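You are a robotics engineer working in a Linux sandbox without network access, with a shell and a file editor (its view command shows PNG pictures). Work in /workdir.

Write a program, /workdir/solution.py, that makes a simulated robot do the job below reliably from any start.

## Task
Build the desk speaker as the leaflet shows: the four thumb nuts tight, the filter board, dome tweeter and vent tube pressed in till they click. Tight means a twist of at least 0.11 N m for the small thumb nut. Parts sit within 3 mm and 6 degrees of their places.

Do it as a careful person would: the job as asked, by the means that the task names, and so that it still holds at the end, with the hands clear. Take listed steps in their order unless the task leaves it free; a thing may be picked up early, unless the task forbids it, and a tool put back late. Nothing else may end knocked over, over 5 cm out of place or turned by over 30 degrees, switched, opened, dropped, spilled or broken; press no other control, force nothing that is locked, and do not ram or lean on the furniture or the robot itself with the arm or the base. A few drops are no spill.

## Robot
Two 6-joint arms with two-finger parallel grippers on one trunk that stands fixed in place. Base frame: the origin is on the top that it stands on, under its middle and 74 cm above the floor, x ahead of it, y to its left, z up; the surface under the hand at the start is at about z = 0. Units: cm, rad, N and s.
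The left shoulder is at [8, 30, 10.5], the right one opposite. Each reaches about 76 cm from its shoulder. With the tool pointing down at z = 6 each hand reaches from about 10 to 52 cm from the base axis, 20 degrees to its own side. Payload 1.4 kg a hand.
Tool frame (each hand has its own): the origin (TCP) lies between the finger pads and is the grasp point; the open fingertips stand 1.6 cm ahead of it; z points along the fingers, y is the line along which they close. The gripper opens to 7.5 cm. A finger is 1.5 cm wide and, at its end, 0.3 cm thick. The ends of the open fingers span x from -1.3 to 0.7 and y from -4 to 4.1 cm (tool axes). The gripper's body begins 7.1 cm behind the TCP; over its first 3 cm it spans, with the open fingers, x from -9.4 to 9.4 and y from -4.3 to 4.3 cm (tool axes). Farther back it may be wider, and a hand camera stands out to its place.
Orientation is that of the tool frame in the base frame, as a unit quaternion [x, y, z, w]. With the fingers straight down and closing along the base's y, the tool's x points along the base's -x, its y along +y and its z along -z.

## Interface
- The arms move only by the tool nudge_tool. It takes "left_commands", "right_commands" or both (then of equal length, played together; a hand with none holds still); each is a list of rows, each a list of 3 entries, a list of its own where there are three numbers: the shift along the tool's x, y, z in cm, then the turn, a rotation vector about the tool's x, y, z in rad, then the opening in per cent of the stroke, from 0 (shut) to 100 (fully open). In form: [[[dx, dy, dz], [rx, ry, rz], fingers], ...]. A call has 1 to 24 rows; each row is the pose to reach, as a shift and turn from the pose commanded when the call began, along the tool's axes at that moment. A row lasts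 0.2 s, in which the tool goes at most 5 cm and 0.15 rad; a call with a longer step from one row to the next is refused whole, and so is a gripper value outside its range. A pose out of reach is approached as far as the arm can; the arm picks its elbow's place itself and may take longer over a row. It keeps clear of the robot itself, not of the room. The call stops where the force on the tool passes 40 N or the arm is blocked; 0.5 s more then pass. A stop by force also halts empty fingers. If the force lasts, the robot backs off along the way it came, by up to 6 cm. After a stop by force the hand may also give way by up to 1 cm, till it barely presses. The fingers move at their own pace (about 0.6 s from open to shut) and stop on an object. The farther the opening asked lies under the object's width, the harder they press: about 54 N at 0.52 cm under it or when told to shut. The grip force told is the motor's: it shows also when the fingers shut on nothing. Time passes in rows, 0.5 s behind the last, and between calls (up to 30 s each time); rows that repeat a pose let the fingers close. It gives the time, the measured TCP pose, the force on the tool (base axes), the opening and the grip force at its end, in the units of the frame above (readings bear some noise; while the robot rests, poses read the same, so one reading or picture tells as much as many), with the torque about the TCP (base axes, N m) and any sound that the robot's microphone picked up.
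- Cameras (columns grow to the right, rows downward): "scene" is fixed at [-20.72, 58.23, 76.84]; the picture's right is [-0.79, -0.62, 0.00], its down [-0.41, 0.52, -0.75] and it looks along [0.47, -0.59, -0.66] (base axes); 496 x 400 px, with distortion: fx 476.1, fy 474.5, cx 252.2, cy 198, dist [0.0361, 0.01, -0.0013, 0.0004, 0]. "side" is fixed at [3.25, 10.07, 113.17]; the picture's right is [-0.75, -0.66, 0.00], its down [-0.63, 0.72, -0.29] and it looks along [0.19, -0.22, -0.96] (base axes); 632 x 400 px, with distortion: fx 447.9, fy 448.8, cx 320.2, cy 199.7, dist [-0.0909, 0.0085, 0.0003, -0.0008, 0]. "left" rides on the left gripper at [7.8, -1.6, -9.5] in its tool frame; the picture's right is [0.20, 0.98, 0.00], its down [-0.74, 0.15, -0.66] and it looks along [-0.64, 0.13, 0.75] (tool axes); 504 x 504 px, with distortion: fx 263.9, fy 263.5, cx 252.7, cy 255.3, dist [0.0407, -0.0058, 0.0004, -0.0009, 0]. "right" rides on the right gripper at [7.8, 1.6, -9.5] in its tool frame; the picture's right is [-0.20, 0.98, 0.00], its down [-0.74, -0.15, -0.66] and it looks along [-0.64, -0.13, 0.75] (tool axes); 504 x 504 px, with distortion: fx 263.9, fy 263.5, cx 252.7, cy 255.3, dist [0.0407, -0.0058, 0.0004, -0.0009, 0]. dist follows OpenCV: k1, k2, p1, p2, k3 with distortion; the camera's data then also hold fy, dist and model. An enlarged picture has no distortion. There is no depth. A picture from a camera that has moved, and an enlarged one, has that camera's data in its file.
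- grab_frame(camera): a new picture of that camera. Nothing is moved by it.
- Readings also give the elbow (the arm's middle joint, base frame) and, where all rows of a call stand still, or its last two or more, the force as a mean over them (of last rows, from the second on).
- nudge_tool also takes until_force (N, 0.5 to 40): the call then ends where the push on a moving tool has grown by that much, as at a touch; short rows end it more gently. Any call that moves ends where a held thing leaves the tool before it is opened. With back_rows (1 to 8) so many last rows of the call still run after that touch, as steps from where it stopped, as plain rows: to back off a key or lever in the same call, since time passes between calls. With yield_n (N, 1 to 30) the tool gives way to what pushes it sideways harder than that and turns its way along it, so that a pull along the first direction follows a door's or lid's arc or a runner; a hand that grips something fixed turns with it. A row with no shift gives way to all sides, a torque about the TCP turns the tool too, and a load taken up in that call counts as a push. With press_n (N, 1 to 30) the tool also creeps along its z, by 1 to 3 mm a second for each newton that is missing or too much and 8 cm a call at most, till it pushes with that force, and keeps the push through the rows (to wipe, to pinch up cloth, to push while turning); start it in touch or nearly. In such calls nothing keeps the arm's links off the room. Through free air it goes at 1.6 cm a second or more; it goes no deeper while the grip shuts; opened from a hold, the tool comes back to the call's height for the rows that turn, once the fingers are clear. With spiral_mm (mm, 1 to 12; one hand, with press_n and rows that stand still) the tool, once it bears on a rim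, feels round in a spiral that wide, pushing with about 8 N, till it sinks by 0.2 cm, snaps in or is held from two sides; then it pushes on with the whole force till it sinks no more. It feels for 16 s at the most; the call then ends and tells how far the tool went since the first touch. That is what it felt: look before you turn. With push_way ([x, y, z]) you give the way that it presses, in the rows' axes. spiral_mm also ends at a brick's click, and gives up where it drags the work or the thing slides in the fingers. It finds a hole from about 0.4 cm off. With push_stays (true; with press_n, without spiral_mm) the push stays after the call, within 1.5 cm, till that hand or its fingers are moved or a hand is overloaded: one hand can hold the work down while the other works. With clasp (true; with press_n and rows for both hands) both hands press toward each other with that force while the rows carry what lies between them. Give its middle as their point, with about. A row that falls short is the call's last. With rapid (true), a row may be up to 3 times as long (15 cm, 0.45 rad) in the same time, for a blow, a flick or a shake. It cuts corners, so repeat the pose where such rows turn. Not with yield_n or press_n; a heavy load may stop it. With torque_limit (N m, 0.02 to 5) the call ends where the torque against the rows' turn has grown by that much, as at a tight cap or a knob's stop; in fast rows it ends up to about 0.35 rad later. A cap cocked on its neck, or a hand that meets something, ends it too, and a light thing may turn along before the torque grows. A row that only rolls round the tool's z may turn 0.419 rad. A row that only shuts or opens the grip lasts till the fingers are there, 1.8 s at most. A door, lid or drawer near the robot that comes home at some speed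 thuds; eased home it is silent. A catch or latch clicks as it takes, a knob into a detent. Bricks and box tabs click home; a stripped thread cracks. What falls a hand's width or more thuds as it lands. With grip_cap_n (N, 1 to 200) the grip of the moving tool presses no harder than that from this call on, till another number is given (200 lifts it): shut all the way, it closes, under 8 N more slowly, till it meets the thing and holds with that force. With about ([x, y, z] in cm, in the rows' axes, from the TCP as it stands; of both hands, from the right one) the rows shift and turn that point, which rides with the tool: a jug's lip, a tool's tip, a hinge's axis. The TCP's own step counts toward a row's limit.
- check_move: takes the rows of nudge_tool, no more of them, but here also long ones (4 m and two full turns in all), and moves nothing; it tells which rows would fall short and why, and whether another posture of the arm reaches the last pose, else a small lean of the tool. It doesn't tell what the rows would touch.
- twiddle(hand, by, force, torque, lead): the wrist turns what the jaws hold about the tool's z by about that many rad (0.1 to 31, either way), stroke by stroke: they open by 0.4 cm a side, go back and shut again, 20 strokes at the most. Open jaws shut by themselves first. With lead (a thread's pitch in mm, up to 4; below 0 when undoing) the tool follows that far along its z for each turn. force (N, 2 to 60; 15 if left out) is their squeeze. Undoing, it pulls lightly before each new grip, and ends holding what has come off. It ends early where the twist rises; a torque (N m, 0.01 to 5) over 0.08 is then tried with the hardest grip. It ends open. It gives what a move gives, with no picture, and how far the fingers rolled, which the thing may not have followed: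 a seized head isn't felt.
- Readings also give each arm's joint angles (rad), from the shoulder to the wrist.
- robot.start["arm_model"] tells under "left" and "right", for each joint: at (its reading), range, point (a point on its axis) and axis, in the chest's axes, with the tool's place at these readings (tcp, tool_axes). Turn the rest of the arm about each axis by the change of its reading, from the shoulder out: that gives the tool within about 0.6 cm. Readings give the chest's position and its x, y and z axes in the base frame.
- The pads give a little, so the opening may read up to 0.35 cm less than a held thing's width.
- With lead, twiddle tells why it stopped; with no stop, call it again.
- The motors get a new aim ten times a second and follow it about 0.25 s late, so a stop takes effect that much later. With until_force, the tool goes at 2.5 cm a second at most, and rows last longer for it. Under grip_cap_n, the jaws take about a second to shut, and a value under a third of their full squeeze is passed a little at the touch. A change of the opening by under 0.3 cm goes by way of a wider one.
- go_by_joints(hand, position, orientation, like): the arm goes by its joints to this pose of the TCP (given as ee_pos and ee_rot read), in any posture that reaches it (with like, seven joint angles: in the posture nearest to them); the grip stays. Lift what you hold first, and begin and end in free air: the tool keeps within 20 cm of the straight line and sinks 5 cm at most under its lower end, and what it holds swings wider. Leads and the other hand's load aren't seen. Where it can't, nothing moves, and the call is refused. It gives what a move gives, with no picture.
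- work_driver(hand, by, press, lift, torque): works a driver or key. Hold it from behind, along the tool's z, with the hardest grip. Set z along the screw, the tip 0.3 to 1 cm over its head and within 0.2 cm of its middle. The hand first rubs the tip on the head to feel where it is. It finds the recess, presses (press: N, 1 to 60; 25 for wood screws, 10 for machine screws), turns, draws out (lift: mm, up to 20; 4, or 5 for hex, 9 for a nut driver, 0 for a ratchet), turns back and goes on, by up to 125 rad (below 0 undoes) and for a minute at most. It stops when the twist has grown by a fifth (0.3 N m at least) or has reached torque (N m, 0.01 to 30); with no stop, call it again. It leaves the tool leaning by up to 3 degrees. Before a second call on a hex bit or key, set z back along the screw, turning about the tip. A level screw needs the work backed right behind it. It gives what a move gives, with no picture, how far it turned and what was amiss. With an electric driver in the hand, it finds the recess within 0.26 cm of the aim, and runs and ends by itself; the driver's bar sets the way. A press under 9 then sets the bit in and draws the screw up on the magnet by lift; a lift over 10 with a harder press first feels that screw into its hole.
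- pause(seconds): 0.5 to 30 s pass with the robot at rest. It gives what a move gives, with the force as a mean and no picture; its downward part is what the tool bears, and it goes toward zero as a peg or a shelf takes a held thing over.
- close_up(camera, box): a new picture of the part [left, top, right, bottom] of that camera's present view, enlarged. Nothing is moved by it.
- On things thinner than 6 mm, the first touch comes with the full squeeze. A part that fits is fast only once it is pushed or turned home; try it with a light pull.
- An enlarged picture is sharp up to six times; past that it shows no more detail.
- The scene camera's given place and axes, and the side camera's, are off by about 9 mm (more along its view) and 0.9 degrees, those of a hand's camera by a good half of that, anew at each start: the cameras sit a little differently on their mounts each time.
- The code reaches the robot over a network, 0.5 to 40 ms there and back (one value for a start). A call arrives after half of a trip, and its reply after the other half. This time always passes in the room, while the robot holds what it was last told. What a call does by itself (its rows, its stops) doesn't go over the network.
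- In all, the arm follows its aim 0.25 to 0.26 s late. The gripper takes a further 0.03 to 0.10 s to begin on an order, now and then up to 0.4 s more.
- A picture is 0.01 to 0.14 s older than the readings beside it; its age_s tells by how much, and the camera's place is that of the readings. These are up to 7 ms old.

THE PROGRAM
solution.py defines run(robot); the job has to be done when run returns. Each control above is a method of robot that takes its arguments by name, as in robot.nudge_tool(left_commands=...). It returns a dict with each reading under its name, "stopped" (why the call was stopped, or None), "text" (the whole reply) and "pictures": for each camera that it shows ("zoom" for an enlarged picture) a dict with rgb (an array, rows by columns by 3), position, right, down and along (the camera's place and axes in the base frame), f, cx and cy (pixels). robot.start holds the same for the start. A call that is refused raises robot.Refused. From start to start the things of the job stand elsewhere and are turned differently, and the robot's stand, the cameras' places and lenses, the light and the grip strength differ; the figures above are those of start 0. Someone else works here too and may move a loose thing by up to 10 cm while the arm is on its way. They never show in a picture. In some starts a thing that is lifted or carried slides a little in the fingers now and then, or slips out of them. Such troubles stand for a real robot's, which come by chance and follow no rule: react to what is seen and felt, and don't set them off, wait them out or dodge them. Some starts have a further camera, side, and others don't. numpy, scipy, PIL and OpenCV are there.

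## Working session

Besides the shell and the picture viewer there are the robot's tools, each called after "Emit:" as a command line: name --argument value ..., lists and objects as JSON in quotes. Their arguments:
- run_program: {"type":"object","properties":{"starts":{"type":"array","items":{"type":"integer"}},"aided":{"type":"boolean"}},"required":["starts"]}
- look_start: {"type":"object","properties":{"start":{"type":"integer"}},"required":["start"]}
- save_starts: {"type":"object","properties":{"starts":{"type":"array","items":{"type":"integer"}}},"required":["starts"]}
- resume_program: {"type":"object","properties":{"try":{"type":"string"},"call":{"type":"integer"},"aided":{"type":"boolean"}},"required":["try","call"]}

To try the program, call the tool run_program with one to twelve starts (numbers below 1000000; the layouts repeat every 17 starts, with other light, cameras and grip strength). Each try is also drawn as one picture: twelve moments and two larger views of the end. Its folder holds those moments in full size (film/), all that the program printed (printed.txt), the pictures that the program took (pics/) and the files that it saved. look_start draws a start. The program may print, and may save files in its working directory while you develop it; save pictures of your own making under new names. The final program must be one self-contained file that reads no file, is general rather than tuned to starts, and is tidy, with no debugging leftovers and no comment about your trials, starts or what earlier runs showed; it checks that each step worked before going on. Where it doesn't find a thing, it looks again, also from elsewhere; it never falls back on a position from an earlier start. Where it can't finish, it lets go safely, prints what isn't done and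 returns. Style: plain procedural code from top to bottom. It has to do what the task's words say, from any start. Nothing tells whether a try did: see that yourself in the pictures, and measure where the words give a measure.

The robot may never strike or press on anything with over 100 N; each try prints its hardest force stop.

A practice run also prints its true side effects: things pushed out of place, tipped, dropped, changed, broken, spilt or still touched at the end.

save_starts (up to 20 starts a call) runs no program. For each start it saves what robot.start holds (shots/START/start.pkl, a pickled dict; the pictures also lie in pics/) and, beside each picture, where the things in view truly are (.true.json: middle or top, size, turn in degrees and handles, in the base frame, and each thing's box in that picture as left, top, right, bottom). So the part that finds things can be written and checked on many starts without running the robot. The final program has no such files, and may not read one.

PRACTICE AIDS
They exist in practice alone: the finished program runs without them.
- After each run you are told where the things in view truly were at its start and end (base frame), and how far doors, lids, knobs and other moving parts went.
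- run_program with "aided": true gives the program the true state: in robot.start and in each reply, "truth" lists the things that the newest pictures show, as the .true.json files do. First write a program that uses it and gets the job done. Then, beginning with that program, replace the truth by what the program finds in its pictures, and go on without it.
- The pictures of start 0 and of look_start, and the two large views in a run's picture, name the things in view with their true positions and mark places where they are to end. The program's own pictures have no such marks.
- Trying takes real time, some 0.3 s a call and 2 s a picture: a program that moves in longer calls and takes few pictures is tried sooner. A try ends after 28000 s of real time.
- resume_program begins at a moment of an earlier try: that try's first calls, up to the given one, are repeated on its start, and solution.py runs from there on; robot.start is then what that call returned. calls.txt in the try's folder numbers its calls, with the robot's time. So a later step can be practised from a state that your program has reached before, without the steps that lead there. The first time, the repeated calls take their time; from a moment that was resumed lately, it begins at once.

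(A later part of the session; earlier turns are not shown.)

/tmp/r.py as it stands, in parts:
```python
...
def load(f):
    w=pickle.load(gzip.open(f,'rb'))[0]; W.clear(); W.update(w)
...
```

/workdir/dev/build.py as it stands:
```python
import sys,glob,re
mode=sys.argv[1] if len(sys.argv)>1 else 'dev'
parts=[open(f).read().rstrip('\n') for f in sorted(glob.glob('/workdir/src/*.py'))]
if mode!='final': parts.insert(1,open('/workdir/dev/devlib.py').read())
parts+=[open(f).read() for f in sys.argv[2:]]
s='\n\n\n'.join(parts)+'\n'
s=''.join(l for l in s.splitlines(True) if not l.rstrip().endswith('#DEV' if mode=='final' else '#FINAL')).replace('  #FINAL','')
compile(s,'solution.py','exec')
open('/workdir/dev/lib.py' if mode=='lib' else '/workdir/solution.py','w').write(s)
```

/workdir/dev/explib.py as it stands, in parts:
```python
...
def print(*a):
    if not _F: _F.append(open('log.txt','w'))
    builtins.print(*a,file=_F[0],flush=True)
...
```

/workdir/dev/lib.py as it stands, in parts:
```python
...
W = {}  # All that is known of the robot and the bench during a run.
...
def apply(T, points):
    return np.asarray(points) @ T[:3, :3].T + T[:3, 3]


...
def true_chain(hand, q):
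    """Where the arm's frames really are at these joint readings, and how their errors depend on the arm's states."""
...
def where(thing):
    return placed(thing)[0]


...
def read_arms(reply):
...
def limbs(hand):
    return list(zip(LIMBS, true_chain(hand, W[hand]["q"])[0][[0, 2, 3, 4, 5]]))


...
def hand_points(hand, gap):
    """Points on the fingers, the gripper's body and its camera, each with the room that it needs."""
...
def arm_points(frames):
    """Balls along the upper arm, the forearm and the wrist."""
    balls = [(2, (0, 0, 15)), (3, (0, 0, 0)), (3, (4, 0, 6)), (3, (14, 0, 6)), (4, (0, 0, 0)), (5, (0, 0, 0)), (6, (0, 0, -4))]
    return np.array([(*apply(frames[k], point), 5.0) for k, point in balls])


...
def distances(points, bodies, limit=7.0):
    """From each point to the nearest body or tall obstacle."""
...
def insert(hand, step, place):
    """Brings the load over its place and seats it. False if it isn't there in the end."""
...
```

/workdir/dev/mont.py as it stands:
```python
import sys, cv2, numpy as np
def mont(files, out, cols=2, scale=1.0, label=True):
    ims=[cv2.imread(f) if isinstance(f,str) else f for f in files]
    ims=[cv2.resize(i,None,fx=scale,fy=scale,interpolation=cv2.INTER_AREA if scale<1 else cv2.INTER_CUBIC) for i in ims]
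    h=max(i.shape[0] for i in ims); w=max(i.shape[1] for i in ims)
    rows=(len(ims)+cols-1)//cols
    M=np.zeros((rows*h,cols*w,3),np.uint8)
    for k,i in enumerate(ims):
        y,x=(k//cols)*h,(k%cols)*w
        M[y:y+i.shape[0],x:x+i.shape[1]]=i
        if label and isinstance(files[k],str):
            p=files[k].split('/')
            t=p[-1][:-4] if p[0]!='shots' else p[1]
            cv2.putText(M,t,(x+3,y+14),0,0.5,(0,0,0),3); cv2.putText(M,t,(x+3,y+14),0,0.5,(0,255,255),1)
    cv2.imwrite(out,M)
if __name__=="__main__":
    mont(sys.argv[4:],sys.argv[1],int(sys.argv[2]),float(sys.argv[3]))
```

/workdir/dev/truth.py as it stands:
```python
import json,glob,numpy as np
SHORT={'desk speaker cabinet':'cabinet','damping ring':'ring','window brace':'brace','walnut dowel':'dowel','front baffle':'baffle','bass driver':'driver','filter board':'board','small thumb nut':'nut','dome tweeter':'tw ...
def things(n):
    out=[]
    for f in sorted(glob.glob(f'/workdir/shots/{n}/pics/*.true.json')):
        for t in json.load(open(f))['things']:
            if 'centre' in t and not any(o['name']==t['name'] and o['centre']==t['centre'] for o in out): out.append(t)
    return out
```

```bash
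cd /workdir; L=runs/017_start87/log.txt; a=$(grep -n "CHECKPOINT step 7 " $L | cut -d: -f1); sed -n "$a,\$p" $L | grep -v " fit \|^\S* try" | cut -c1-330 | head -70
```

```text
[334] CHECKPOINT step 7 call 334 cpu 71 wall 862
[335] bolts 64.75 0.03319755187229494 0.020395086787487936 2.2197473018788196
[335] leaflet 1.1 False
[336] bolts 66.0 0.037900321737909214 0.016742270356081668 2.693750379583399
[336] leaflet 1.1 False
[336] PLAN baffle ('right', 2, 24, 12, False, 2.55)
[336] travel left [-0.71 -0.18  1.49  1.2   1.56 -0.  ] 21
[337] nudge_tool left t=497.0 rows 9  at [28.62 49.33 25.61] lag [0.07 0.08 0.56] F [0.0, -1.9, -1.6] gap 2.04 0.0 
[337] travel right [0.34 0.93 0.73 1.06 1.73 0.28] 46
[338] nudge_tool right t=499.7 rows 11  at [ 57.46 -12.91   7.18] lag [ 0.11  0.19 -0.55] F [-5.2, -2.7, -0.6] gap 4.36 0.0 
[340] nudge_tool right t=502.8 rows 12  at [ 58.92 -12.3    2.88] lag [-0.16 -0.04 -0.37] F [-0.4, -0.2, -0.5] gap 4.36 0.1 
[342] nudge_tool right t=505.2 rows 9  at [ 58.77 -12.3    2.05] lag [0.03 0.03 0.13] F [0.9, 0.6, -0.8] gap 4.36 0.1 
[342] settle [-0.03 -0.    0.05] [-0.15  0.04  0.14]
[343] nudge_tool right t=506.3 rows 2  at [ 58.84 -12.31   2.05] lag [-0.08  0.01 -0.02] F [-2.9, -0.9, 0.6] gap 3.15 59.9 
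[344] nudge_tool right t=507.6 rows 4  at [ 58.03 -12.54   4.8 ] lag [0.85 0.28 1.18] F [0.2, -0.1, -2.0] gap 3.15 60.4 
[345] travel right [-0.02 -0.32  2.38  1.11  1.17 -1.58] 81
[346] nudge_tool right t=512.5 rows 20  at [ 23.32 -27.49   4.61] lag [0.22 0.27 0.18] F [0.2, 1.0, -1.3] gap 3.15 60.1 
[348] nudge_tool right t=515.4 rows 11  at [ 23.25 -27.5    2.06] lag [0.33 0.25 0.29] F [0.2, -0.7, -1.7] gap 3.15 60.3 
[349] nudge_tool right t=516.7 rows 4  at [ 23.44 -27.28   1.69] lag [ 0.13 -0.02 -0.35] F [-1.7, -1.8, 2.3] gap 3.15 59.7 
[350] nudge_tool right t=517.4 rows 1  at [ 23.44 -27.3    1.7 ] lag [ 0.02  0.04 -0.02] F [0.3, -0.2, -3.6] gap 3.15 60.2 
[351] nudge_tool right t=518.5 rows 2  at [ 23.49 -27.21   1.81] lag [-0.04 -0.07 -0.13] F [0.8, 0.6, -0.4] gap 3.96 0.0 
[352] nudge_tool right t=519.8 rows 4  at [ 23.62 -27.06   5.82] lag [-0.14 -0.13 -0.06] F [0.8, 0.0, -0.9] gap 3.96 0.0 
[352] PLAN baffle ('left', 2, 36, 0, True, 2.99)
[352] travel right [-0.   -0.16  1.47  1.24  1.58  0.01] 33
[353] nudge_tool right t=523.4 rows 15  at [ 35.55 -29.87  26.8 ] lag [ 0.06  0.05 -0.24] F [0.5, -1.2, 0.4] gap 3.96 0.1 
[353] travel left [ 1.22  0.87  0.91  0.71  1.35 -0.28] 74
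[354] nudge_tool left t=526.8 rows 14  at [49.46 11.31 18.29] lag [ 0.19 -0.33 -0.19] F [2.5, -0.6, 1.1] gap 4.45 0.0 
[355] nudge_tool left t=530.1 rows 14  at [ 23.79 -24.98   5.71] lag [-0.14 -0.25 -0.28] F [1.4, -1.1, 0.7] gap 4.45 0.0 
[357] nudge_tool left t=533.1 rows 12  at [ 23.51 -26.92   2.21] lag [-0.12  0.08 -0.02] F [-1.8, 6.0, -1.4] gap 4.45 0.1 
[359] nudge_tool left t=535.5 rows 9  at [ 23.29 -26.82   1.77] lag [0.12 0.   0.01] F [-0.5, -0.4, 0.2] gap 4.45 0.1 
[359] settle [ 0.13 -0.01  0.03] [-0.    0.01 -0.08]
[360] nudge_tool left t=537.8 rows 9  at [ 23.42 -26.84   1.89] lag [-0.1  -0.04 -0.09] F [-1.1, 5.1, 0.2] gap 4.45 0.0 
[360] settle [-0.01  0.01 -0.1 ] [0.02 0.05 0.02]
[361] nudge_tool left t=539.0 rows 2  at [ 23.4  -26.95   1.96] lag [ 0.05  0.13 -0.08] F [0.3, -1.5, -0.3] gap 3.17 59.9 
[362] nudge_tool left t=540.5 rows 5  at [ 23.2  -26.38   4.75] lag [ 0.23 -0.54  1.24] F [1.4, -4.3, -0.6] gap 3.08 60.3  left hand out of reach, approached as far as the arm can: row 5 (row 5: the arm would meet the other arm; short by 0.3 cm and 0.0 rad)
[363] SLID baffle [ 0.31 -0.03 -1.21  0.01 -0.18  0.  ]
[363] travel left [ 0.01 -0.08  1.92  1.29  2.03  1.58] 85
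[364] nudge_tool left t=541.7 rows 18  at [ 23.21 -26.37   4.74] lag [16.17 30.81  8.24] F [1.9, -2.3, -0.2] gap 3.08 59.6  left hand out of reach, approached as far as the arm can: row 1 (row 1: the arm would meet the other arm; short by 1.5 cm and 0.0 rad)
[364] travel left [ 0.01 -0.08  1.92  1.29  2.03  1.58] 85
[365] nudge_tool left t=542.5 rows 18  at [ 23.21 -26.37   4.73] lag [16.17 30.82  8.24] F [1.5, -2.4, 0.2] gap 3.08 59.2  left hand out of reach, approached as far as the arm can: row 1 (row 1: the arm would meet the other arm; short by 1.5 cm and 0.0 rad)
[365] travel left [0.36 0.75 1.07 1.08 1.97 1.1 ] 51
[366] nudge_tool left t=543.6 rows 16  at [ 23.21 -26.37   4.73] lag [18.3  19.23  6.62] F [0.6, -2.6, 0.0] gap 3.08 60.5  left hand out of reach, approached as far as the arm can: row 1 (row 1: the arm would meet the other arm; short by 1.5 cm and 0.0 rad)
[366] travel left [0.36 0.75 1.07 1.08 1.97 1.1 ] 61
[367] nudge_tool left t=544.6 rows 17  at [ 23.21 -26.37   4.73] lag [ 7.9  18.85 14.25] F [0.5, -1.8, -0.8] gap 3.08 59.9  left hand out of reach, approached as far as the arm can: row 1 (row 1: the arm would meet the other arm; short by 1.5 cm and 0.0 rad)
[367] travel left [ 1.25  1.21  0.24  1.21  1.4  -0.28] out of range
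[367] FAILED 7 baffle
[367] travel left [0.36 0.75 1.07 1.08 1.97 1.1 ] 51
[368] nudge_tool left t=545.7 rows 16  at [ 23.21 -26.37   4.73] lag [18.3  19.23  6.62] F [1.0, -2.1, -0.3] gap 3.08 60.1  left hand out of reach, approached as far as the arm can: row 1 (row 1: the arm would meet the other arm; short by 1.5 cm and 0.0 rad)
[368] travel left [0.36 0.75 1.07 1.08 1.97 1.1 ] 61
[369] nudge_tool left t=546.7 rows 17  at [ 23.21 -26.36   4.73] lag [ 7.9  18.84 14.25] F [0.5, -2.2, -1.0] gap 3.08 59.8  left hand out of reach, approached as far as the arm can: row 1 (row 1: the arm would meet the other arm; short by 1.6 cm and 0.0 rad)
[369] travel left [ 1.25  1.21  0.24  1.21  1.4  -0.28] out of range
[369] travel left [-0.71 -0.18  1.49  1.2   1.56 -0.  ] 82
[370] nudge_tool left t=547.5 rows 18  at [ 23.21 -26.36   4.73] lag [25.58 36.48 15.77] F [1.1, -2.5, -1.0] gap 3.08 60.5  left hand out of reach, approached as far as the arm can: row 1 (row 1: the arm would meet the other arm; short by 1.5 cm and 0.0 rad)
[370] travel left [-0.71 -0.18  1.49  1.2   1.56 -0.  ] 82
[371] nudge_tool left t=548.3 rows 18  at [ 23.21 -26.36   4.73] lag [25.58 36.48 15.77] F [1.4, -1.2, -0.9] gap 3.08 59.7  left hand out of reach, approached as far as the arm can: row 1 (row 1: the arm would meet the other arm; short by 1.5 cm and 0.0 rad)
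[371] travel left [-0.36 -0.18  1.49  1.2   1.56 -0.  ] 75
[372] nudge_tool left t=549.1 rows 16  at [ 23.21 -26.36   4.73] lag [22.15 30.61 15.83] F [1.8, -2.4, 0.1] gap 3.08 59.3  left hand out of reach, approached as far as the arm can: row 1 (row 1: the arm would meet the other arm; short by 1.5 cm and 0.0 rad)
[372] travel left [-0.36 -0.18  1.49  1.2   1.56 -0.  ] 75
[373] nudge_tool left t=550.0 rows 16  at [ 23.21 -26.36   4.73] lag [22.15 30.61 15.83] F [1.2, -2.7, -0.6] gap 3.08 60.2  left hand out of reach, approached as far as the arm can: row 1 (row 1: the arm would meet the other arm; short by 1.5 cm and 0.0 rad)
[373] travel left [-0.01 -0.18  1.49  1.2   1.56 -0.  ] 69
[374] nudge_tool left t=550.8 rows 14  at [ 23.21 -26.35   4.72] lag [17.9  25.41 15.94] F [0.9, -2.9, -0.1] gap 3.08 59.8  left hand out of reach, approached as far as the arm can: row 1 (row 1: the arm would meet the other arm; short by 1.4 cm and 0.0 rad)
[374] travel left [-0.01 -0.18  1.49  1.2   1.56 -0.  ] 69
[375] nudge_tool left t=551.6 rows 14  at [ 23.21 -26.35   4.72] lag [17.9  25.41 15.94] F [0.7, -2.5, -0.4] gap 3.08 60.2  left hand out of reach, approached as far as the arm can: row 1 (row 1: the arm would meet the other arm; short by 1.4 cm and 0.0 rad)
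[375] travel left [-0.01  0.05  1.28  1.19  1.56 -0.  ] 62
[376] nudge_tool left t=552.4 rows 14  at [ 23.21 -26.35   4.72] lag [19.97 24.74 14.94] F [1.2, -1.5, -1.0] gap 3.08 60.1  left hand out of reach, approached as far as the arm can: row 1 (row 1: the arm would meet the other arm; short by 1.5 cm and 0.0 rad)
[376] travel left [-0.01  0.05  1.28  1.19  1.56 -0.  ] 62
[377] nudge_tool left t=553.2 rows 14  at [ 23.21 -26.35   4.72] lag [19.97 24.74 14.94] F [1.3, -2.7, -1.7] gap 3.08 59.9  left hand out of reach, approached as far as the arm can: row 1 (row 1: the arm would meet the other arm; short by 1.5 cm and 0.0 rad)
[377] travel left [ 0.19  0.05  1.28  1.19  1.56 -0.  ] 58
[378] nudge_tool left t=554.0 rows 22  at [ 23.21 -26.35   4.72] lag [18.23 49.75 20.48] F [0.8, -1.7, -0.1] gap 3.08 59.1  left hand out of reach, approached as far as the arm can: row 1 (row 1: the arm would meet the other arm; short by 1.6 cm and 0.0 rad)
[378] travel left [ 0.19  0.05  1.28  1.19  1.56 -0.  ] 58
```

```bash
cd /workdir; R=runs/017_start87; python3 dev/mont.py /tmp/a.png 3 1 $R/f050.jpg $R/f052.jpg $R/f053.jpg $R/f054.jpg $R/f055.jpg $R/f057.jpg
```

```text
(no output)
```

View /tmp/a.png

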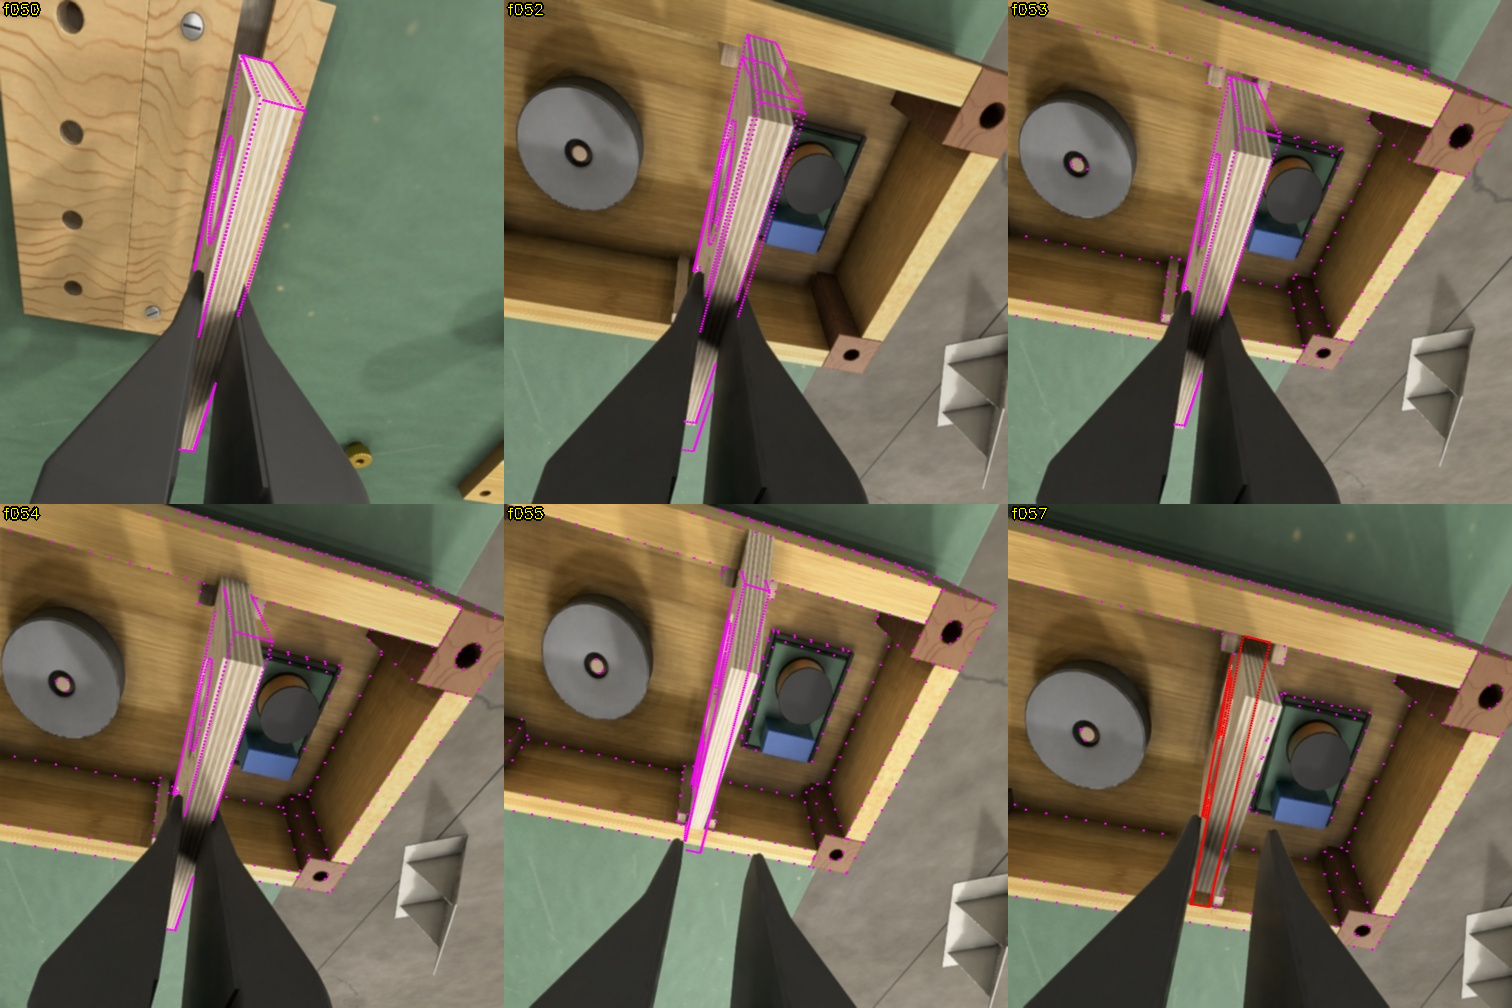

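```bash
cd /workdir; grep -H "SLID\|dropped" runs/01[2457]_start*/log.txt | sed 's/runs.//; s/.log.txt//' | cut -c1-120; echo; for k in brace board ring dowel baffle driver nut tube tweeter; do echo -n "$k: "; grep -h "PUSH $k" runs/01[457]_start*/log.txt | sed 's/.*PUSH [a-z]* \[//; s/\].*//' | awk '{print $3}' | sort -n | tr '\n' ' ' | cut -c1-900; echo; done
```

```text
012_start0:[83] SLID ring [ 0.1  -0.02 -0.33 -0.   -0.01  0.  ]
012_start0:[234] dropped baffle
012_start1:[226] SLID dowel [-0.27 -0.12  0.26 -0.07  0.15 -0.  ]
012_start1:[275] SLID dowel [ 0.42  0.16 -0.32  0.05 -0.13  0.  ]
012_start3:[81] SLID brace [-0.03  0.02 -0.36 -0.04  0.    0.  ]
014_start55:[205] dropped dowel
014_start55:[858] dropped baffle
014_start57:[49] SLID board [ 0.08  0.5   0.49 -0.   -0.01  0.03]
014_start57:[216] SLID dowel [ 0.04 -0.1  -0.51 -0.02  0.03 -0.  ]
014_start58:[279] dropped baffle
014_start59:[70] dropped board
014_start60:[369] dropped baffle
014_start60:[405] SLID baffle [ 0.03 -0.08 -0.46 -0.03 -0.01 -0.01]
014_start60:[467] dropped baffle
014_start61:[65] dropped board
014_start62:[247] SLID dowel [-0.81  0.18 -0.99  0.03  0.12 -0.  ]
014_start62:[351] SLID baffle [ 0.04 -0.06 -0.53 -0.02 -0.02 -0.01]
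014_start63:[257] dropped driver
014_start67:[253] SLID driver [-0.09 -0.09 -0.38 -0.01  0.02  0.  ]
015_start77:[68] SLID board [ 0.01 -0.13 -0.19 -0.08 -0.   -0.  ]
017_start85:[271] SLID driver [ 0.03  0.08 -0.35  0.01 -0.01 -0.  ]
017_start85:[290] SLID nut [-0.06  0.06 -0.61  0.06  0.11 -0.  ]
017_start85:[293] SLID nut [-0.    0.02  0.05 -0.01 -0.08  0.  ]
017_start86:[262] dropped baffle
017_start87:[154] SLID brace [-0.07 -0.55 -0.8  -0.07  0.01  0.  ]
017_start87:[363] SLID baffle [ 0.31 -0.03 -1.21  0.01 -0.18  0.  ]
017_start88:[230] SLID baffle [ 0.03 -0.01 -0.42  0.01 -0.02  0.  ]
017_start90:[984] SLID baffle [-0.02  0.08 -0.16 -0.02  0.02  0.  ]
017_start98:[327] SLID baffle [-0.2   0.    0.79  0.    0.16 -0.  ]

brace:             0.04 0.05 0.07 0.07 0.07 0.08 0.08 0.09 0.09 0.14 3.31 4.74 

board: -0.3 -0.21 -0.2 -0.19 -0.19 -0.15 -0.14 -0.14 -0.1 -0.1 -0.1 -0.08 -0.08 -0.08 -0.07 -0.06 -0.05 -0.04 -0.03 -0.03            -0. 0. 0.01 0.06 

ring: -0.09 -0.02 -0.01               -0. 0. 0.01 0.02 0.03 0.03 0.03 0.04 0.05 0.05 0.08 0.13 0.13 

dowel: -0.1 -0.08 -0.05 -0.04 -0.04 -0.04 -0.02 -0.02 -0.02 -0.01 -0.01 -0.01                                                                        -0. 0. 0.01 0.01 0.01 0.01 0.01 0.02 0.02 0.03 0.03 0.03 0.03 0.04 0.04 0.04 0.04 0.04 0.04 0.05 0.05 0.05 0.05 0.06 0.06 0.06 0.06 0.06 0.07 0.07 0.07 0.08 0.08 0.08 0.08 0.09 0.1 0.11 0.11 0.11 0.11 0.14 0.14 0.14 0.14 0.15 0.15 0.16 0.17 0.18 0.19 0.2 0.25 0.26 0.31 0.35 0.61 0.64 0.69 

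baffle: -0.14 -0.03 -0.03 -0.01 -0.01            -0. -0. -0. 0. 0.02 0.03 0.04 0.04 0.1 0.67 0.71 0.75 

driver: -0.1 -0.1 -0.08 -0.07 -0.06 -0.06 -0.05 -0.05 -0.04         0.56 

nut: -0.52 -0.51 -0.51 -0.42 -0.1 -0.1 -0.09 -0.09 -0.08 -0.08 -0.07 -0.07 -0.07 -0.06 -0.06 -0.06 -0.06 -0.05 -0.04 -0.04 -0.04 -0.04 -0.04 -0.04 -0.03 -0.03 -0.03 -0.03 -0.03 -0.03 -0.03 -0.03 -0.02 -0.02 -0.01 -0.01 -0.01 -0.01                                 0.01 0.02 

tube: -0.14 -0.11 -0.1 -0.09 -0.08 -0.06 -0.05 -0.05 -0.05 -0.03 -0.03          -0. -0. 0.02 0.04 0.72 

tweeter: -0.18 -0.08 -0.08 -0.07 -0.07 -0.06 -0.06 -0.04 -0.04 -0.03 -0.03 -0.01 -0.01           0.04 0.13 
```

```bash
cd /workdir; for s in "014_start55 205" "014_start59 70" "014_start61 65" "014_start63 257" "014_start58 279" "012_start0 234"; do set -- $s; echo "== $s"; L=runs/$1/log.txt; n=$(grep -n "^\[$2\] dropped" $L | cut -d: -f1); sed -n "$((n-9)),$((n+3))p" $L | grep -v "^\S* try\|settle" | cut -c1-220; done
```

```text
== 014_start55 205
[200] fit left pic75 cabinet loose share 0.69 col 1.00 blur 2.0 d [-0.02  0.    0.02] [ 0.  -0.  -0.1]
[200] fit left pic75 dowel held share 0.44 col 0.98 blur 2.2 d [-0.    0.    0.08] [ 0.5  0.5 -0. ]
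[200] fit left pic75 dowel held share 0.32 col 0.99 blur 18.0 d [ 0.22 -0.27 -0.41] [-9.5 -9.3  0. ]
[201] nudge_tool left t=328.5 rows 2  at [26.65 14.67  9.81] lag [-0.06  0.06 -0.05] F [-1.0, 1.0, -1.8] gap 1.27 0.0 
[202] nudge_tool left t=329.4 rows 2  at [26.66 14.65 10.11] lag [0.   0.03 0.01] F [-1.2, -0.1, 0.1] gap 1.27 0.1 
[203] nudge_tool left t=330.6 rows 2  at [26.48 14.77 10.34] lag [ 0.18 -0.08 -0.21] F [-0.4, 1.0, 0.9] gap 0.02 40.5 
[204] nudge_tool left t=332.1 rows 5 {'until_force': 12.600000000000001} at [26.65 14.63 10.26] lag [-0.29  0.21 -2.51] F [-1.7, 0.4, 0.0] gap 0.02 39.8 stopped in row 5 (left hand): the force on the tool changed by
[204] PUSH dowel 12.600000000000001 [ 0.26 -0.33  0.37] [-1.13 -0.62  0.11]
[205] fit left pic76 cabinet loose share 0.74 col 1.00 blur 2.8 d [-0.03 -0.01  0.01] [-0.   0.1  0. ]
[205] dropped dowel
[205] lost dowel [26.87 14.45  5.74]
[205] PLAN dowel ('right', 0, 24, 2, True, 1.18)
[205] travel left [-0.71 -0.16  1.51  1.17  1.49 -0.  ] 43
== 014_start59 70
[63] nudge_tool left t=124.4 rows 18  at [21.78 10.67 12.79] lag [0.07 0.11 0.29] F [0.1, 0.1, -1.4] gap 4.66 51.8 
[64] nudge_tool left t=128.6 rows 18  at [23.81 13.97 14.38] lag [-0.02  0.05  0.21] F [-3.2, 1.9, -3.7] gap 4.66 51.7 
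[65] nudge_tool left t=132.7 rows 18  at [33.24 17.6  11.14] lag [ 0.06  0.   -0.1 ] F [-0.7, 0.0, 0.4] gap 4.66 51.6 
[66] fit left pic24 cabinet loose share 0.70 col 0.94 blur 4.0 d [0.03 0.   0.01] [0.2 0.1 0.3]
[67] fit left pic25 board held share 0.39 col 0.80 blur 1.7 d [ 0.   -0.01  0.01] [-0.3 -0.3 -0.2]
[67] fit left pic25 board held share 0.40 col 0.80 blur 14.7 d [ 0.   -0.01  0.  ] [-0.3 -0.4 -0.2]
[68] nudge_tool left t=136.0 rows 9  at [33.36 17.62 10.85] lag [-0.03 -0.05  0.17] F [-0.6, 0.7, -1.0] gap 4.66 51.4 
[69] nudge_tool left t=138.1 rows 13  at [33.38 17.61  5.34] lag [-0.05 -0.05 -0.35] F [-4.0, 0.8, -1.0] gap 0.0 36.4 stopped in row 8 (left hand): the held thing left the tool; th heard: snap
[70] fit left pic26 cabinet loose share 0.53 col 0.89 blur 3.7 d [0.04 0.01 0.02] [ 0.   0.2 -0.2]
[70] dropped board
[70] lost board [33.32 17.66  2.53]
[70] travel left [ 0.45 -0.    1.73  1.33  1.57  1.74] 17
[71] nudge_tool left t=140.1 rows 5  at [30.8  13.04 14.57] lag [-0.18  0.02  0.33] F [2.0, -0.6, 1.2] gap 0.0 36.1 
== 014_start61 65
[59] nudge_tool left t=128.8 rows 15  at [28.74 49.28 26.19] lag [-0.13  0.09  0.1 ] F [-0.3, -1.2, -3.0] gap 2.49 0.1 
[59] travel right [ 0.31  0.64  1.23  1.23  1.58 -0.76] 32
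[60] nudge_tool right t=131.9 rows 12  at [ 44.44 -20.86   5.97] lag [ 0.05  0.13 -0.23] F [-6.1, -2.8, -0.9] gap 6.02 0.0 
[61] fit right pic27 board loose share 0.46 col 0.88 blur 8.6 d [-0.05 -0.17  0.08] [ 0.1 -0.1  0. ]
[62] nudge_tool right t=135.1 rows 11  at [ 44.44 -20.46   3.29] lag [-0.05 -0.   -0.07] F [-2.3, -0.3, -1.0] gap 6.02 0.0 
[63] nudge_tool right t=137.5 rows 9  at [ 44.36 -20.47   2.84] lag [ 0.01 -0.02 -0.04] F [-2.0, 0.3, 0.0] gap 6.02 0.1 
[64] nudge_tool right t=139.1 rows 2  at [ 44.4  -20.43   2.86] lag [-0.04 -0.03 -0.02] F [0.9, 0.7, -0.7] gap 4.68 54.0 
[65] nudge_tool right t=140.8 rows 5  at [ 44.29 -20.36   6.18] lag [ 0.08 -0.09  0.63] F [-3.9, -0.5, -1.2] gap 3.7 0.1 
[65] dropped board
[65] lost board [ 44.14 -20.37   3.33]
[65] travel right [ 0.12  0.06  1.46  1.28  1.62 -0.82] 24
[66] nudge_tool right t=141.9 rows 7  at [ 44.39 -20.36   6.37] lag [ -6.67 -10.01  13.74] F [-0.4, -0.1, 0.5] gap 0.01 41.9 stopped in row 1 (right hand): the held thing left the tool; t
== 014_start63 257
[252] bolts 0.25 0.6353637957686374 0.032552586256072845 15.174877231812099
[252] bolt turn 0.24701217691724509
[253] nudge_tool left t=407.8 rows 12  at [16.48 42.43  5.8 ] lag [-0.03  0.13  0.22] F [0.5, -1.8, 0.7] gap 3.35 0.0 
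[254] nudge_tool left t=410.2 rows 9  at [16.54 42.7   5.61] lag [-0.07 -0.13 -0.03] F [0.4, 0.8, 0.2] gap 3.35 0.1 
[255] nudge_tool left t=412.5 rows 9  at [16.44 42.54  5.55] lag [-0.    0.06  0.04] F [-0.7, -0.7, -0.3] gap 3.35 0.0 
[256] nudge_tool left t=413.6 rows 2  at [16.42 42.55  5.55] lag [ 0.01 -0.01  0.  ] F [-0.4, -0.2, 0.3] gap 2.23 54.6 
[257] nudge_tool left t=414.9 rows 4  at [16.41 42.57  9.36] lag [-0.    0.02  0.19] F [-0.8, -1.6, -1.5] gap 0.18 0.1 
[257] dropped driver
[257] lost driver [16.43 42.6   3.89]
[257] travel left [-0.62 -0.22  1.97  1.43  1.57  0.01] 16
[258] nudge_tool left t=416.0 rows 6  at [16.48 42.61  9.44] lag [ 3.4  -2.35  4.18] F [0.8, 0.2, -0.3] gap 0.0 42.4 stopped in row 2 (left hand): the held thing left the tool; th
== 014_start58 279
[273] PUSH baffle 16.0 [-0.03 -0.01  0.33] [-0.66 -0.08  0.19]
[274] fit left pic103 cabinet loose share 0.00 col 0.00 blur 6.0 d [0. 0. 0.] [0. 0. 0.]
[274] fit left pic103 baffle held share 0.77 col 1.00 blur 1.8 d [-0.02  0.02  0.  ] [0.8 0.1 0. ]
[275] nudge_tool left t=465.9 rows 2  at [28.92 -6.6   9.47] lag [ 0.17 -0.07 -0.43] F [0.7, -1.3, 0.2] gap 3.78 0.0 
[276] nudge_tool left t=467.2 rows 4  at [28.72 -6.52  9.99] lag [ 0.2  -0.08 -0.21] F [0.6, -2.4, 0.6] gap 3.78 0.1 
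[277] nudge_tool left t=468.3 rows 2  at [28.93 -6.75 10.21] lag [-0.06  0.11 -0.42] F [-1.2, 1.0, 0.3] gap 2.93 51.2 
[278] nudge_tool left t=470.0 rows 7 {'until_force': 21.0} at [29.14 -6.29 10.75] lag [-0.18 -0.44 -4.17] F [0.0, 0.0, 0.4] gap 0.0 38.2 stopped in row 6 (left hand): the force on the tool changed by
[278] PUSH baffle 21.0 [0.18 0.43 0.68] [-1.2  -1.81  0.08]
[279] fit left pic104 cabinet loose share 0.00 col 0.00 blur 7.3 d [0. 0. 0.] [0. 0. 0.]
[279] dropped baffle
[279] lost baffle [23.54 -4.92  7.81]
[279] travel left [1.08 0.32 1.23 1.34 1.54 1.19] 17
[280] nudge_tool left t=472.0 rows 5  at [20.67 -7.07 18.7 ] lag [-0.43 -0.17 -0.09] F [2.2, -3.4, 2.1] gap 0.0 38.7 
== 012_start0 234
[229] fit left pic74 baffle loose share 0.80 col 1.00 blur 2.7 d [ 0.01 -0.07  0.04] [ 0.  -0.2  0.1]
[230] nudge_tool left t=407.2 rows 9  at [33.39 26.04  2.36] lag [-0.02  0.09 -0.02] F [-0.5, 0.3, -0.2] gap 4.44 0.1 
[231] nudge_tool left t=409.6 rows 9  at [33.26 26.12  2.26] lag [ 0.1  -0.03  0.08] F [1.2, -0.7, -0.2] gap 4.44 0.1 
[232] nudge_tool left t=411.9 rows 9  at [33.4  26.12  2.28] lag [-0.05 -0.04  0.05] F [-2.2, 0.7, -1.3] gap 4.44 0.0 
[233] nudge_tool left t=413.0 rows 2  at [33.39 26.12  2.27] lag [0.01 0.01 0.01] F [-2.0, 0.0, 0.2] gap 2.91 54.7 
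[234] nudge_tool left t=414.4 rows 4  at [33.57 26.11  5.98] lag [-0.17  0.03  0.26] F [-0.1, 0.2, -0.5] gap 0.84 0.0 
[234] dropped baffle
[234] lost baffle [28.99 31.37  4.  ]
[234] travel left [-0.   -0.23  1.96  1.39  1.57 -0.03] 18
[235] nudge_tool left t=415.4 rows 6  at [33.35 26.26  6.37] lag [-10.22   3.69   7.43] F [1.1, 0.2, 1.1] gap 0.01 39.6 stopped in row 2 (left hand): the held thing left the tool; th
```

```bash
cd /workdir; L=runs/017_start98/log.txt; grep -n "FOUND dowel\|FOUND cabinet\|BRING\|lost" $L | cut -c1-150; python3 - <<'E'
import pickle
c=pickle.load(open('runs/017_start98/calls.pkl','rb'))
last={}
for n,(name,a,r) in enumerate(c,1):
    t=r.get('truth') or []
    t=t if isinstance(t,list) else t['things']
    for x in t:
        if 'dowel' in x['name'] and abs(x['centre'][0]-48.5)<3:
            k=(tuple(x['centre']),x['tilt'])
            if last.get(x['name'])!=k: print(n,x['name'],k); last[x['name']]=k
E
```

```text
5:[2] FOUND cabinet [ 47.98 -11.46  -0.  ] yaw 0 err [ 0.98  0.94 -0.  ] tilt 0
104:[22] FOUND dowel [26.93 13.59 -0.  ] yaw -0 err [ 0.23 -0.1  -0.  ] tilt 0
157:[27] FOUND dowel [ 34.99 -23.88   0.  ] yaw 0 err [-0.11 -0.28  0.  ] tilt 0
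236:[36] FOUND dowel [48.23  2.21 -0.  ] yaw -0 err [-0.37 -0.39 -0.  ] tilt 0
370:[55] BRING ('left', 32, array([33., 27.,  0.]))
433:[95] lost driver [55.74 15.31  0.15]
630:[189] lost dowel [48.61  2.55 -0.04]
959:[269] FOUND dowel [43.39 33.48  0.  ] yaw 0 err [21.59  0.48 -5.4 ] tilt 0
1270:[338] lost baffle [42.59  0.34  0.  ]
1 walnut dowel ((48.6, 2.6, 1.5), 0)
67 walnut dowel ((48.7, 3.9, 0.4), 90)
330 walnut dowel ((48.8, 4.1, 0.4), 90)
331 walnut dowel ((48.9, 4.3, 0.3), 89)
332 walnut dowel ((48.9, 4.3, 0.4), 89)
333 walnut dowel ((48.7, 4.3, 0.4), 90)
347 walnut dowel ((48.4, 4.4, 0.4), 90)
```

```bash
cd /workdir; sed -n 368,410p runs/017_start98/log.txt | grep -v "^\S* try" | cut -c1-200; python3 - <<'E'
import pickle
c=pickle.load(open('runs/017_start98/calls.pkl','rb'))
for n,(name,a,r) in enumerate(c,1):
    if 54<n<70:
        t=r.get('truth') or []
        t=t if isinstance(t,list) else t['things']
        print(n,name,[(x['centre'],x['tilt']) for x in t if 'dowel' in x['name'] and abs(x['centre'][0]-48.5)<3 or 'cabinet' in x['name']], r.get('heard'))
E
```

```text
[55] bolts 0.5 0.4794151205603009 0.04268234914005288 5.511778092193457
[55] leaflet 1.6304651 (array([ 44., -26.]), np.float64(-89.99999999999999))
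[55] BRING ('left', 32, array([33., 27.,  0.]))
[55] travel right [-0.01 -0.16  1.5   1.19  1.53 -0.01] 13
[56] nudge_tool right t=98.0 rows 5  at [ 35.92 -29.58  25.78] lag [ 0.09 -0.07  0.31] F [-2.7, 0.6, -3.6] gap 2.49 0.0 
[56] travel left [0.83 0.84 0.74 1.18 1.97 0.75] 68
[57] nudge_tool left t=102.4 rows 19  at [43.59 -5.86 10.28] lag [ 0.19 -0.22 -0.2 ] F [-3.9, 5.7, -2.4] gap 3.03 0.1 
[58] fit left pic33 cabinet loose share 0.62 col 0.90 blur 6.5 d [-0.21 -0.13  0.3 ] [-0.3 -0.2  0.1]
[59] nudge_tool left t=105.3 rows 11  at [44.83 -6.    6.65] lag [-0.01 -0.11  0.04] F [0.0, 1.5, -0.7] gap 3.03 0.1 
[60] fit left pic34 cabinet loose share 0.46 col 0.92 blur 9.0 d [ 0.04  0.3  -0.05] [0.2 0.1 0.2]
[61] nudge_tool left t=108.0 rows 9  at [44.95 -6.06  6.51] lag [-0.12  0.01 -0.24] F [-0.6, 0.9, -0.1] gap 3.03 0.2 
[61] settle [-0.13  0.02 -0.24] [-0.17  0.24  0.12]
[62] nudge_tool left t=110.3 rows 9  at [44.8  -5.96  6.33] lag [ 0.06 -0.06 -0.06] F [-1.6, 2.3, 0.5] gap 3.03 0.1 
[62] settle [ 0.03 -0.09 -0.06] [-0.01  0.05 -0.03]
[63] nudge_tool left t=112.7 rows 9  at [44.75 -6.    6.03] lag [0.13 0.01 0.25] F [-1.2, 1.2, -0.6] gap 3.03 0.1 
[63] settle [ 0.09 -0.05  0.25] [ 0.13 -0.17 -0.16]
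[64] nudge_tool left t=113.8 rows 2  at [44.72 -5.97  6.08] lag [ 0.02 -0.01 -0.09] F [-2.4, 3.6, 0.3] gap 1.18 58.0 
[65] nudge_tool left t=115.3 rows 5  at [44.06 -5.21  7.65] lag [ 0.6  -0.78  2.39] F [-4.2, 4.4, -7.1] gap 1.18 58.6 
[66] fit left pic35 cabinet held share 0.53 col 0.95 blur 7.3 d [ 0.02  0.02 -0.03] [ 0.3 -0.2 -0.1]
[66] fit left pic35 cabinet held share 0.52 col 0.95 blur 12.9 d [ 0.02  0.02 -0.03] [ 0.3 -0.2 -0.1]
[66] travel left [-0.16 -0.39  2.3   0.71  1.49 -0.15] 86
[67] nudge_tool left t=120.0 rows 18  at [28.98 33.83  7.94] lag [ 1.96 -0.46  1.24] F [0.7, -1.4, -5.4] gap 1.18 58.3 
[68] fit left pic36 cabinet held share 0.49 col 0.98 blur 1.2 d [ 0.    0.01 -0.02] [ 0.1 -0.1  0. ]
[69] nudge_tool left t=122.8 rows 11  at [29.91 33.45  6.16] lag [ 1.   -0.05  0.55] F [-2.4, 0.5, -1.0] gap 1.18 57.9 
[70] nudge_tool left t=124.3 rows 5  at [29.97 33.45  6.17] lag [ 0.92 -0.04 -0.45] F [-6.4, 0.6, 6.6] gap 1.18 58.3 
[71] nudge_tool left t=125.0 rows 1  at [29.93 33.47  6.18] lag [ 0.04 -0.01 -0.02] F [-6.6, -0.5, -2.8] gap 1.18 57.9 
[72] nudge_tool left t=126.6 rows 2  at [29.88 33.47  6.15] lag [ 0.1  -0.02  0.02] F [-0.2, -0.3, 0.7] gap 2.58 0.0 
[73] nudge_tool left t=127.9 rows 4  at [30.52 33.47 10.48] lag [-0.69 -0.01 -0.4 ] F [1.0, -0.6, -1.1] gap 2.58 0.0 
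[74] fit left pic37 cabinet loose share 0.54 col 0.95 blur 8.9 d [ 0.18  0.01 -0.06] [ 0.2  0.  -0.2]
[74] PLAN board ('right', 0, 0, 12, False, 1.02)
[74] travel left [-0.69 -0.16  1.48  1.23  1.58 -0.01] 35
[75] nudge_tool left t=130.7 rows 8  at [28.5  49.33 25.96] lag [ 0.07  0.04 -0.32] F [0.9, -1.2, -2.1] gap 2.58 0.0 
[75] travel right [0.34 0.02 2.09 1.02 1.52 0.4 ] 27
[76] nudge_tool right t=132.9 rows 8  at [ 26.81 -20.53   5.78] lag [ 0.09  0.04 -0.12] F [1.4, 0.6, 1.2] gap 5.99 0.0 
[77] fit right pic38 board loose share 0.47 col 0.82 blur 10.6 d [0.1  0.1  0.02] [ 0.3 -0.2  0.3]
[78] nudge_tool right t=136.1 rows 11  at [ 26.81 -20.27   3.22] lag [ 0.03 -0.02 -0.03] F [-1.0, 1.0, 0.0] gap 5.99 0.1 
[79] nudge_tool right t=138.4 rows 9  at [ 26.85 -20.27   2.72] lag [-0.01 -0.03  0.06] F [-0.8, 0.0, 0.7] gap 5.99 0.0 
[79] settle [-0.01 -0.03  0.06] [ 0.05  0.15 -0.17]
[80] nudge_tool right t=140.0 rows 2  at [ 26.83 -20.28   2.73] lag [ 0.02  0.01 -0.01] F [0.2, -0.3, 0.9] gap 4.72 58.8 
[81] nudge_tool right t=141.4 rows 4  at [ 26.78 -20.19   6.56] lag [ 0.11 -0.07  0.2 ] F [1.7, 0.9, -0.3] gap 4.72 58.5 
[82] fit right pic39 board held share 0.32 col 0.81 blur 4.8 d [-0.05 -0.01 -0.01] [-0.1 -0.2  0.1]
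[82] fit right pic39 board held share 0.32 col 0.82 blur 15.0 d [-0.05 -0.01 -0.01] [-0.  -0.2  0.1]
[82] travel right [ 1.29  0.52  1.43  1.17  1.52 -1.85] 60
55 grab_frame [([47.0, -12.4, 3.6], 0), ([48.6, 2.6, 1.5], 0)] None
56 nudge_tool [([47.0, -12.4, 3.6], 0), ([48.6, 2.6, 1.5], 0)] None
57 nudge_tool [([47.0, -12.4, 3.6], 0), ([48.6, 2.6, 1.5], 0)] None
58 close_up [([47.0, -12.4, 3.6], 0), ([48.6, 2.6, 1.5], 0)] None
59 nudge_tool [([47.0, -12.4, 3.6], 0), ([48.6, 2.6, 1.5], 0)] None
60 close_up [([47.0, -12.4, 3.6], 0), ([48.6, 2.6, 1.5], 0)] None
61 nudge_tool [([47.0, -12.4, 3.6], 0), ([48.6, 2.6, 1.5], 0)] None
62 nudge_tool [([47.0, -12.4, 3.6], 0), ([48.6, 2.6, 1.5], 0)] None
63 nudge_tool [([47.0, -12.4, 3.6], 0), ([48.6, 2.6, 1.5], 0)] None
64 nudge_tool [([47.0, -12.4, 3.6], 0), ([48.6, 2.6, 1.5], 0)] None
65 nudge_tool [([46.1, -11.5, 4.6], 5), ([48.6, 2.6, 1.5], 0)] None
66 close_up [([46.1, -11.5, 4.6], 5), ([48.6, 2.6, 1.5], 0)] None
67 nudge_tool [([30.8, 27.5, 5.0], 6), ([48.7, 3.9, 0.4], 90)] None
68 close_up [([30.8, 27.5, 5.0], 6), ([48.7, 3.9, 0.4], 90)] None
69 nudge_tool [([32.0, 27.0, 3.6], 0), ([48.7, 3.9, 0.4], 90)] None
```

```bash
cd /workdir; python3 dev/build.py lib; cat dev/fake.py; cat /tmp/t5.py; cat > /tmp/q1.py <<'E'
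import sys,pickle,gzip; sys.path.insert(0,'/workdir/dev')
import lib; from lib import *
lib.note=lambda *a:None
def ck(run,k):
    w=pickle.load(gzip.open(f'/workdir/runs/{run}/ck{k}.pkl','rb'))[0]; W.clear(); W.update(w)
ck('017_start87',7)
c=pickle.load(open('/workdir/runs/017_start87/calls.pkl','rb'))
for n in (354,355,357,361,362,364):
    read_arms(c[n-1][2]); h='left'; o='right'
    bodies=limbs(o)+[(W[o]['shape'],where(W[o]))]
    fr=true_chain(h,W[h]['q'])[0]; hp=hand_points(h,4.4); rp=np.c_[apply(fr[-1],hp[:,:3]),hp[:,3]]; ap=arm_points(fr)
    print(n,[(distances(rp,[b],30)-rp[:,3]).min().round(1) for b in bodies],[(distances(ap,[b],30)-5).min().round(1) for b in bodies])
E
python3 /tmp/q1.py
```

```text
# A kinematic stand-in for smoke tests: no physics, sightings always succeed without changing anything.
import sys,pickle,gzip,time; sys.path.insert(0,'/workdir/dev')
import lib; from lib import *
lib.DEV['file']=sys.stdout; lib.DEV['save']=False; lib.DEV['max_pics']=lib.DEV['max_calls']=10**6
class Fake:
    class Refused(Exception): pass
    def __init__(s,start): s.start=start; s.t=0; s.C={}; s.gap={}; s.rows=0
    def sync(s):
        for h in HANDS: s.C[h]=chain(h,W[h]['q'])[-1]; s.gap[h]=W[h]['gap']; W[h]['aimed']=s.C[h].copy()
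    def reply(s,text=''):
        r=dict(heard='snap' if 'snap' in text else None,time=s.t,text='time\n'+text,stopped=None,pictures={})
        for h in HANDS:
            r.update({h+'_ee_pos':s.C[h][:3,3],h+'_joint angles':np.insert(joint_angles(h,s.C[h]),2,0),h+'_finger_gap':s.gap[h],h+'_grasp_force':0,h+'_ft_force':[0,0,0],h+'_moment':[0,0,.3]})
        return r
    def pause(s,seconds):
        if not s.C:
            for h in HANDS: s.C[h]=chain(h,np.delete(np.array(s.start[h+'_joint angles'],float),2))[-1]; s.gap[h]=7.5
        return s.reply()
    def nudge_tool(s,left_commands=None,right_commands=None,**o):
        h='left' if left_commands else 'right'; rows=left_commands or right_commands; assert len(rows)<=24
        prev=np.eye(4); k=3 if o.get('rapid') else 1
        for r in rows:
            T=twist(np.r_[r[0],r[1]]); d=untwist(inv(prev)@T); prev=T; assert 0<=r[2]<=100
            assert np.linalg.norm(d[:3])<=5*k and np.linalg.norm(d[3:])<=.15*k,d
            q=joint_angles(h,s.C[h]@T)
            if joint_room(q)<-0.01: print('!!! beyond limits',h,q)
        s.C[h]=s.C[h]@T; s.t+=.2*len(rows)+.5; s.gap[h]=r[2]*.075 or s.width
        return s.reply('heard: snap' if 'until_force' in o else '')
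    def check_move(s,**k): return dict(text='every row is in reach')
    width=1.7
def blind():
    lib.snap=lambda *a:dict(); lib.sight=lambda *a,**k:True; lib.observe=lambda *a:None
    lib.check_load=lambda *a:True
    _take=lib.take
    def take(thing,way): W['robot'].width=way['width']-.1; return _take(thing,way)
    lib.take=take
def from_ck(f):
    w=pickle.load(gzip.open(f,'rb'))[0]; W.clear(); W.update(w); W.setdefault('disturbed',False); W['robot']=Fake(None); W['robot'].sync(); blind(); map_bench()
    for t in W['things']: t['shape']=SHAPES['empty holder' if t['kind']=='holder' and t['state']!='missing' else t['kind']]; t['failed']=[]
def why(hand,q,points=None,bodies=None):
    points=riding_points(hand) if points is None else points; bodies=bodies or obstacles(hand)
    fr=true_chain(hand,q)[0]; rid=np.c_[apply(fr[-1],points[:,:3]),points[:,3]]; balls=arm_points(fr); out=[]
    for nm,p,l in(('tool',rid,3),('arm',balls,7)):
        d=distances(p,[],l)-p[:,3]; out.append((d.min(),nm,'tall',p[d.argmin(),:3].round(0)))
        d=p[:,2]-p[:,3]; out.append((d.min(),nm,'floor',p[d.argmin(),:3].round(0)))
        T0=W['to tall']; W['to tall']=T0*0+99
        for k,b in enumerate(bodies):
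            d=distances(p,[b],l)-p[:,3]; out.append((d.min(),nm,next((n for n,s in SHAPES.items() if len(s['points'])==len(b[0]['points'])),k),p[d.argmin(),:3].round(0)))
        W['to tall']=T0
    return [(round(float(o[0]),1),)+o[1:] for o in sorted(out,key=lambda o:o[0])[:2]]
class Stop(BaseException): pass
def stop_at_no_route():
    _route=lib.route
    def route(hand,goal,m):
        p=_route(hand,goal,m)
        if p is None and m<.5:
            q=W[hand]['q']; print('NO ROUTE',hand,W[hand]['load'] and W[hand]['load']['kind'],where(W[hand])[:3,3].round(0),q,'->',where(dict(hand=hand,q=goal))[:3,3].round(0),goal); print('  start',why(hand,q)); print('  goal',why(hand,goal))
            pickle.dump(({a:b for a,b in W.items() if a!='robot'},hand,goal),open(f'/tmp/noroute{lib.START}.pkl','wb')); raise Stop
        return p
    lib.route=route
import sys; sys.path.insert(0,'/workdir/dev')
from fake import *
from truth import things, SHORT
s=int(sys.argv[1]); from_ck(f'/workdir/runs/015_start{s}/ck0.pkl'); lib.DEV['file']=open(f'/tmp/fake{s}.txt','w'); out=[]
lib.snap=lambda name,*a:dict(camera=W['cameras'][name])
for t in things(s%17):
    k=SHORT.get(t['name']); c=np.array(t['centre'])
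    if k in('tweeter','dowel','nut') and not any(np.linalg.norm(where(x)[:2,3]-c[:2])<2 for x in loose(k)):
        th=next((x for x in known('missing') if x['kind']==k),None)
        if th: put(th,None,at(c[0],c[1],0),[.05]*3+[.002]*3); th['state']='loose'; print('added',k,c)
if s%17==2:
    for k,p in(('dowel',(24,10)),('dowel',(20,5)),('dowel',(28,-12)),('dowel',(16,8)),('nut',(20,-8)),('nut',(40,-25))):
        th=next((x for x in known('missing') if x['kind']==k),None)
        if th: put(th,None,at(*p,0),[.05]*3+[.002]*3); th['state']='loose'; print('made up',k,p)
print([(t['kind'],where(t)[:2,3].round(0).tolist()) for t in known()])
_drag=lib.drag
def drag(t): W['robot'].width=.6; return _drag(t)
lib.drag=drag
for k,step in enumerate(STEPS):
    t=time.time(); ok=lib.do_step(step); print(f"{step[0][:3]}{'' if ok else '!!'}{time.time()-t:.0f}",end=' ',flush=True)
    if k==0:
        for v in W['views']: v['masks'][...,0]|=(v['masks'][...,2]==0)*np.uint8(0)
354 [np.float64(29.2), np.float64(29.2), np.float64(29.2), np.float64(29.2), np.float64(29.2), np.float64(29.2)] [np.float64(25.0), np.float64(25.0), np.float64(25.0), np.float64(25.0), np.float64(25.0), np.float64(25.0)]
355 [np.float64(8.8), np.float64(6.6), np.float64(16.2), np.float64(11.3), np.float64(11.2), np.float64(8.1)] [np.float64(11.0), np.float64(8.2), np.float64(7.5), np.float64(6.6), np.float64(6.3), np.float64(4.9)]
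357 [np.float64(8.3), np.float64(5.7), np.float64(13.2), np.float64(13.2), np.float64(13.2), np.float64(10.5)] [np.float64(9.1), np.float64(7.4), np.float64(10.9), np.float64(8.0), np.float64(8.0), np.float64(7.1)]
361 [np.float64(8.4), np.float64(5.7), np.float64(13.2), np.float64(13.2), np.float64(13.2), np.float64(10.6)] [np.float64(9.1), np.float64(7.4), np.float64(11.2), np.float64(8.2), np.float64(8.2), np.float64(7.3)]
362 [np.float64(8.3), np.float64(6.0), np.float64(14.5), np.float64(12.2), np.float64(11.7), np.float64(9.1)] [np.float64(9.9), np.float64(7.8), np.float64(8.2), np.float64(6.4), np.float64(6.4), np.float64(5.5)]
364 [np.float64(8.3), np.float64(6.0), np.float64(14.5), np.float64(12.2), np.float64(11.8), np.float64(9.1)] [np.float64(9.9), np.float64(7.8), np.float64(8.2), np.float64(6.3), np.float64(6.4), np.float64(5.4)]
```

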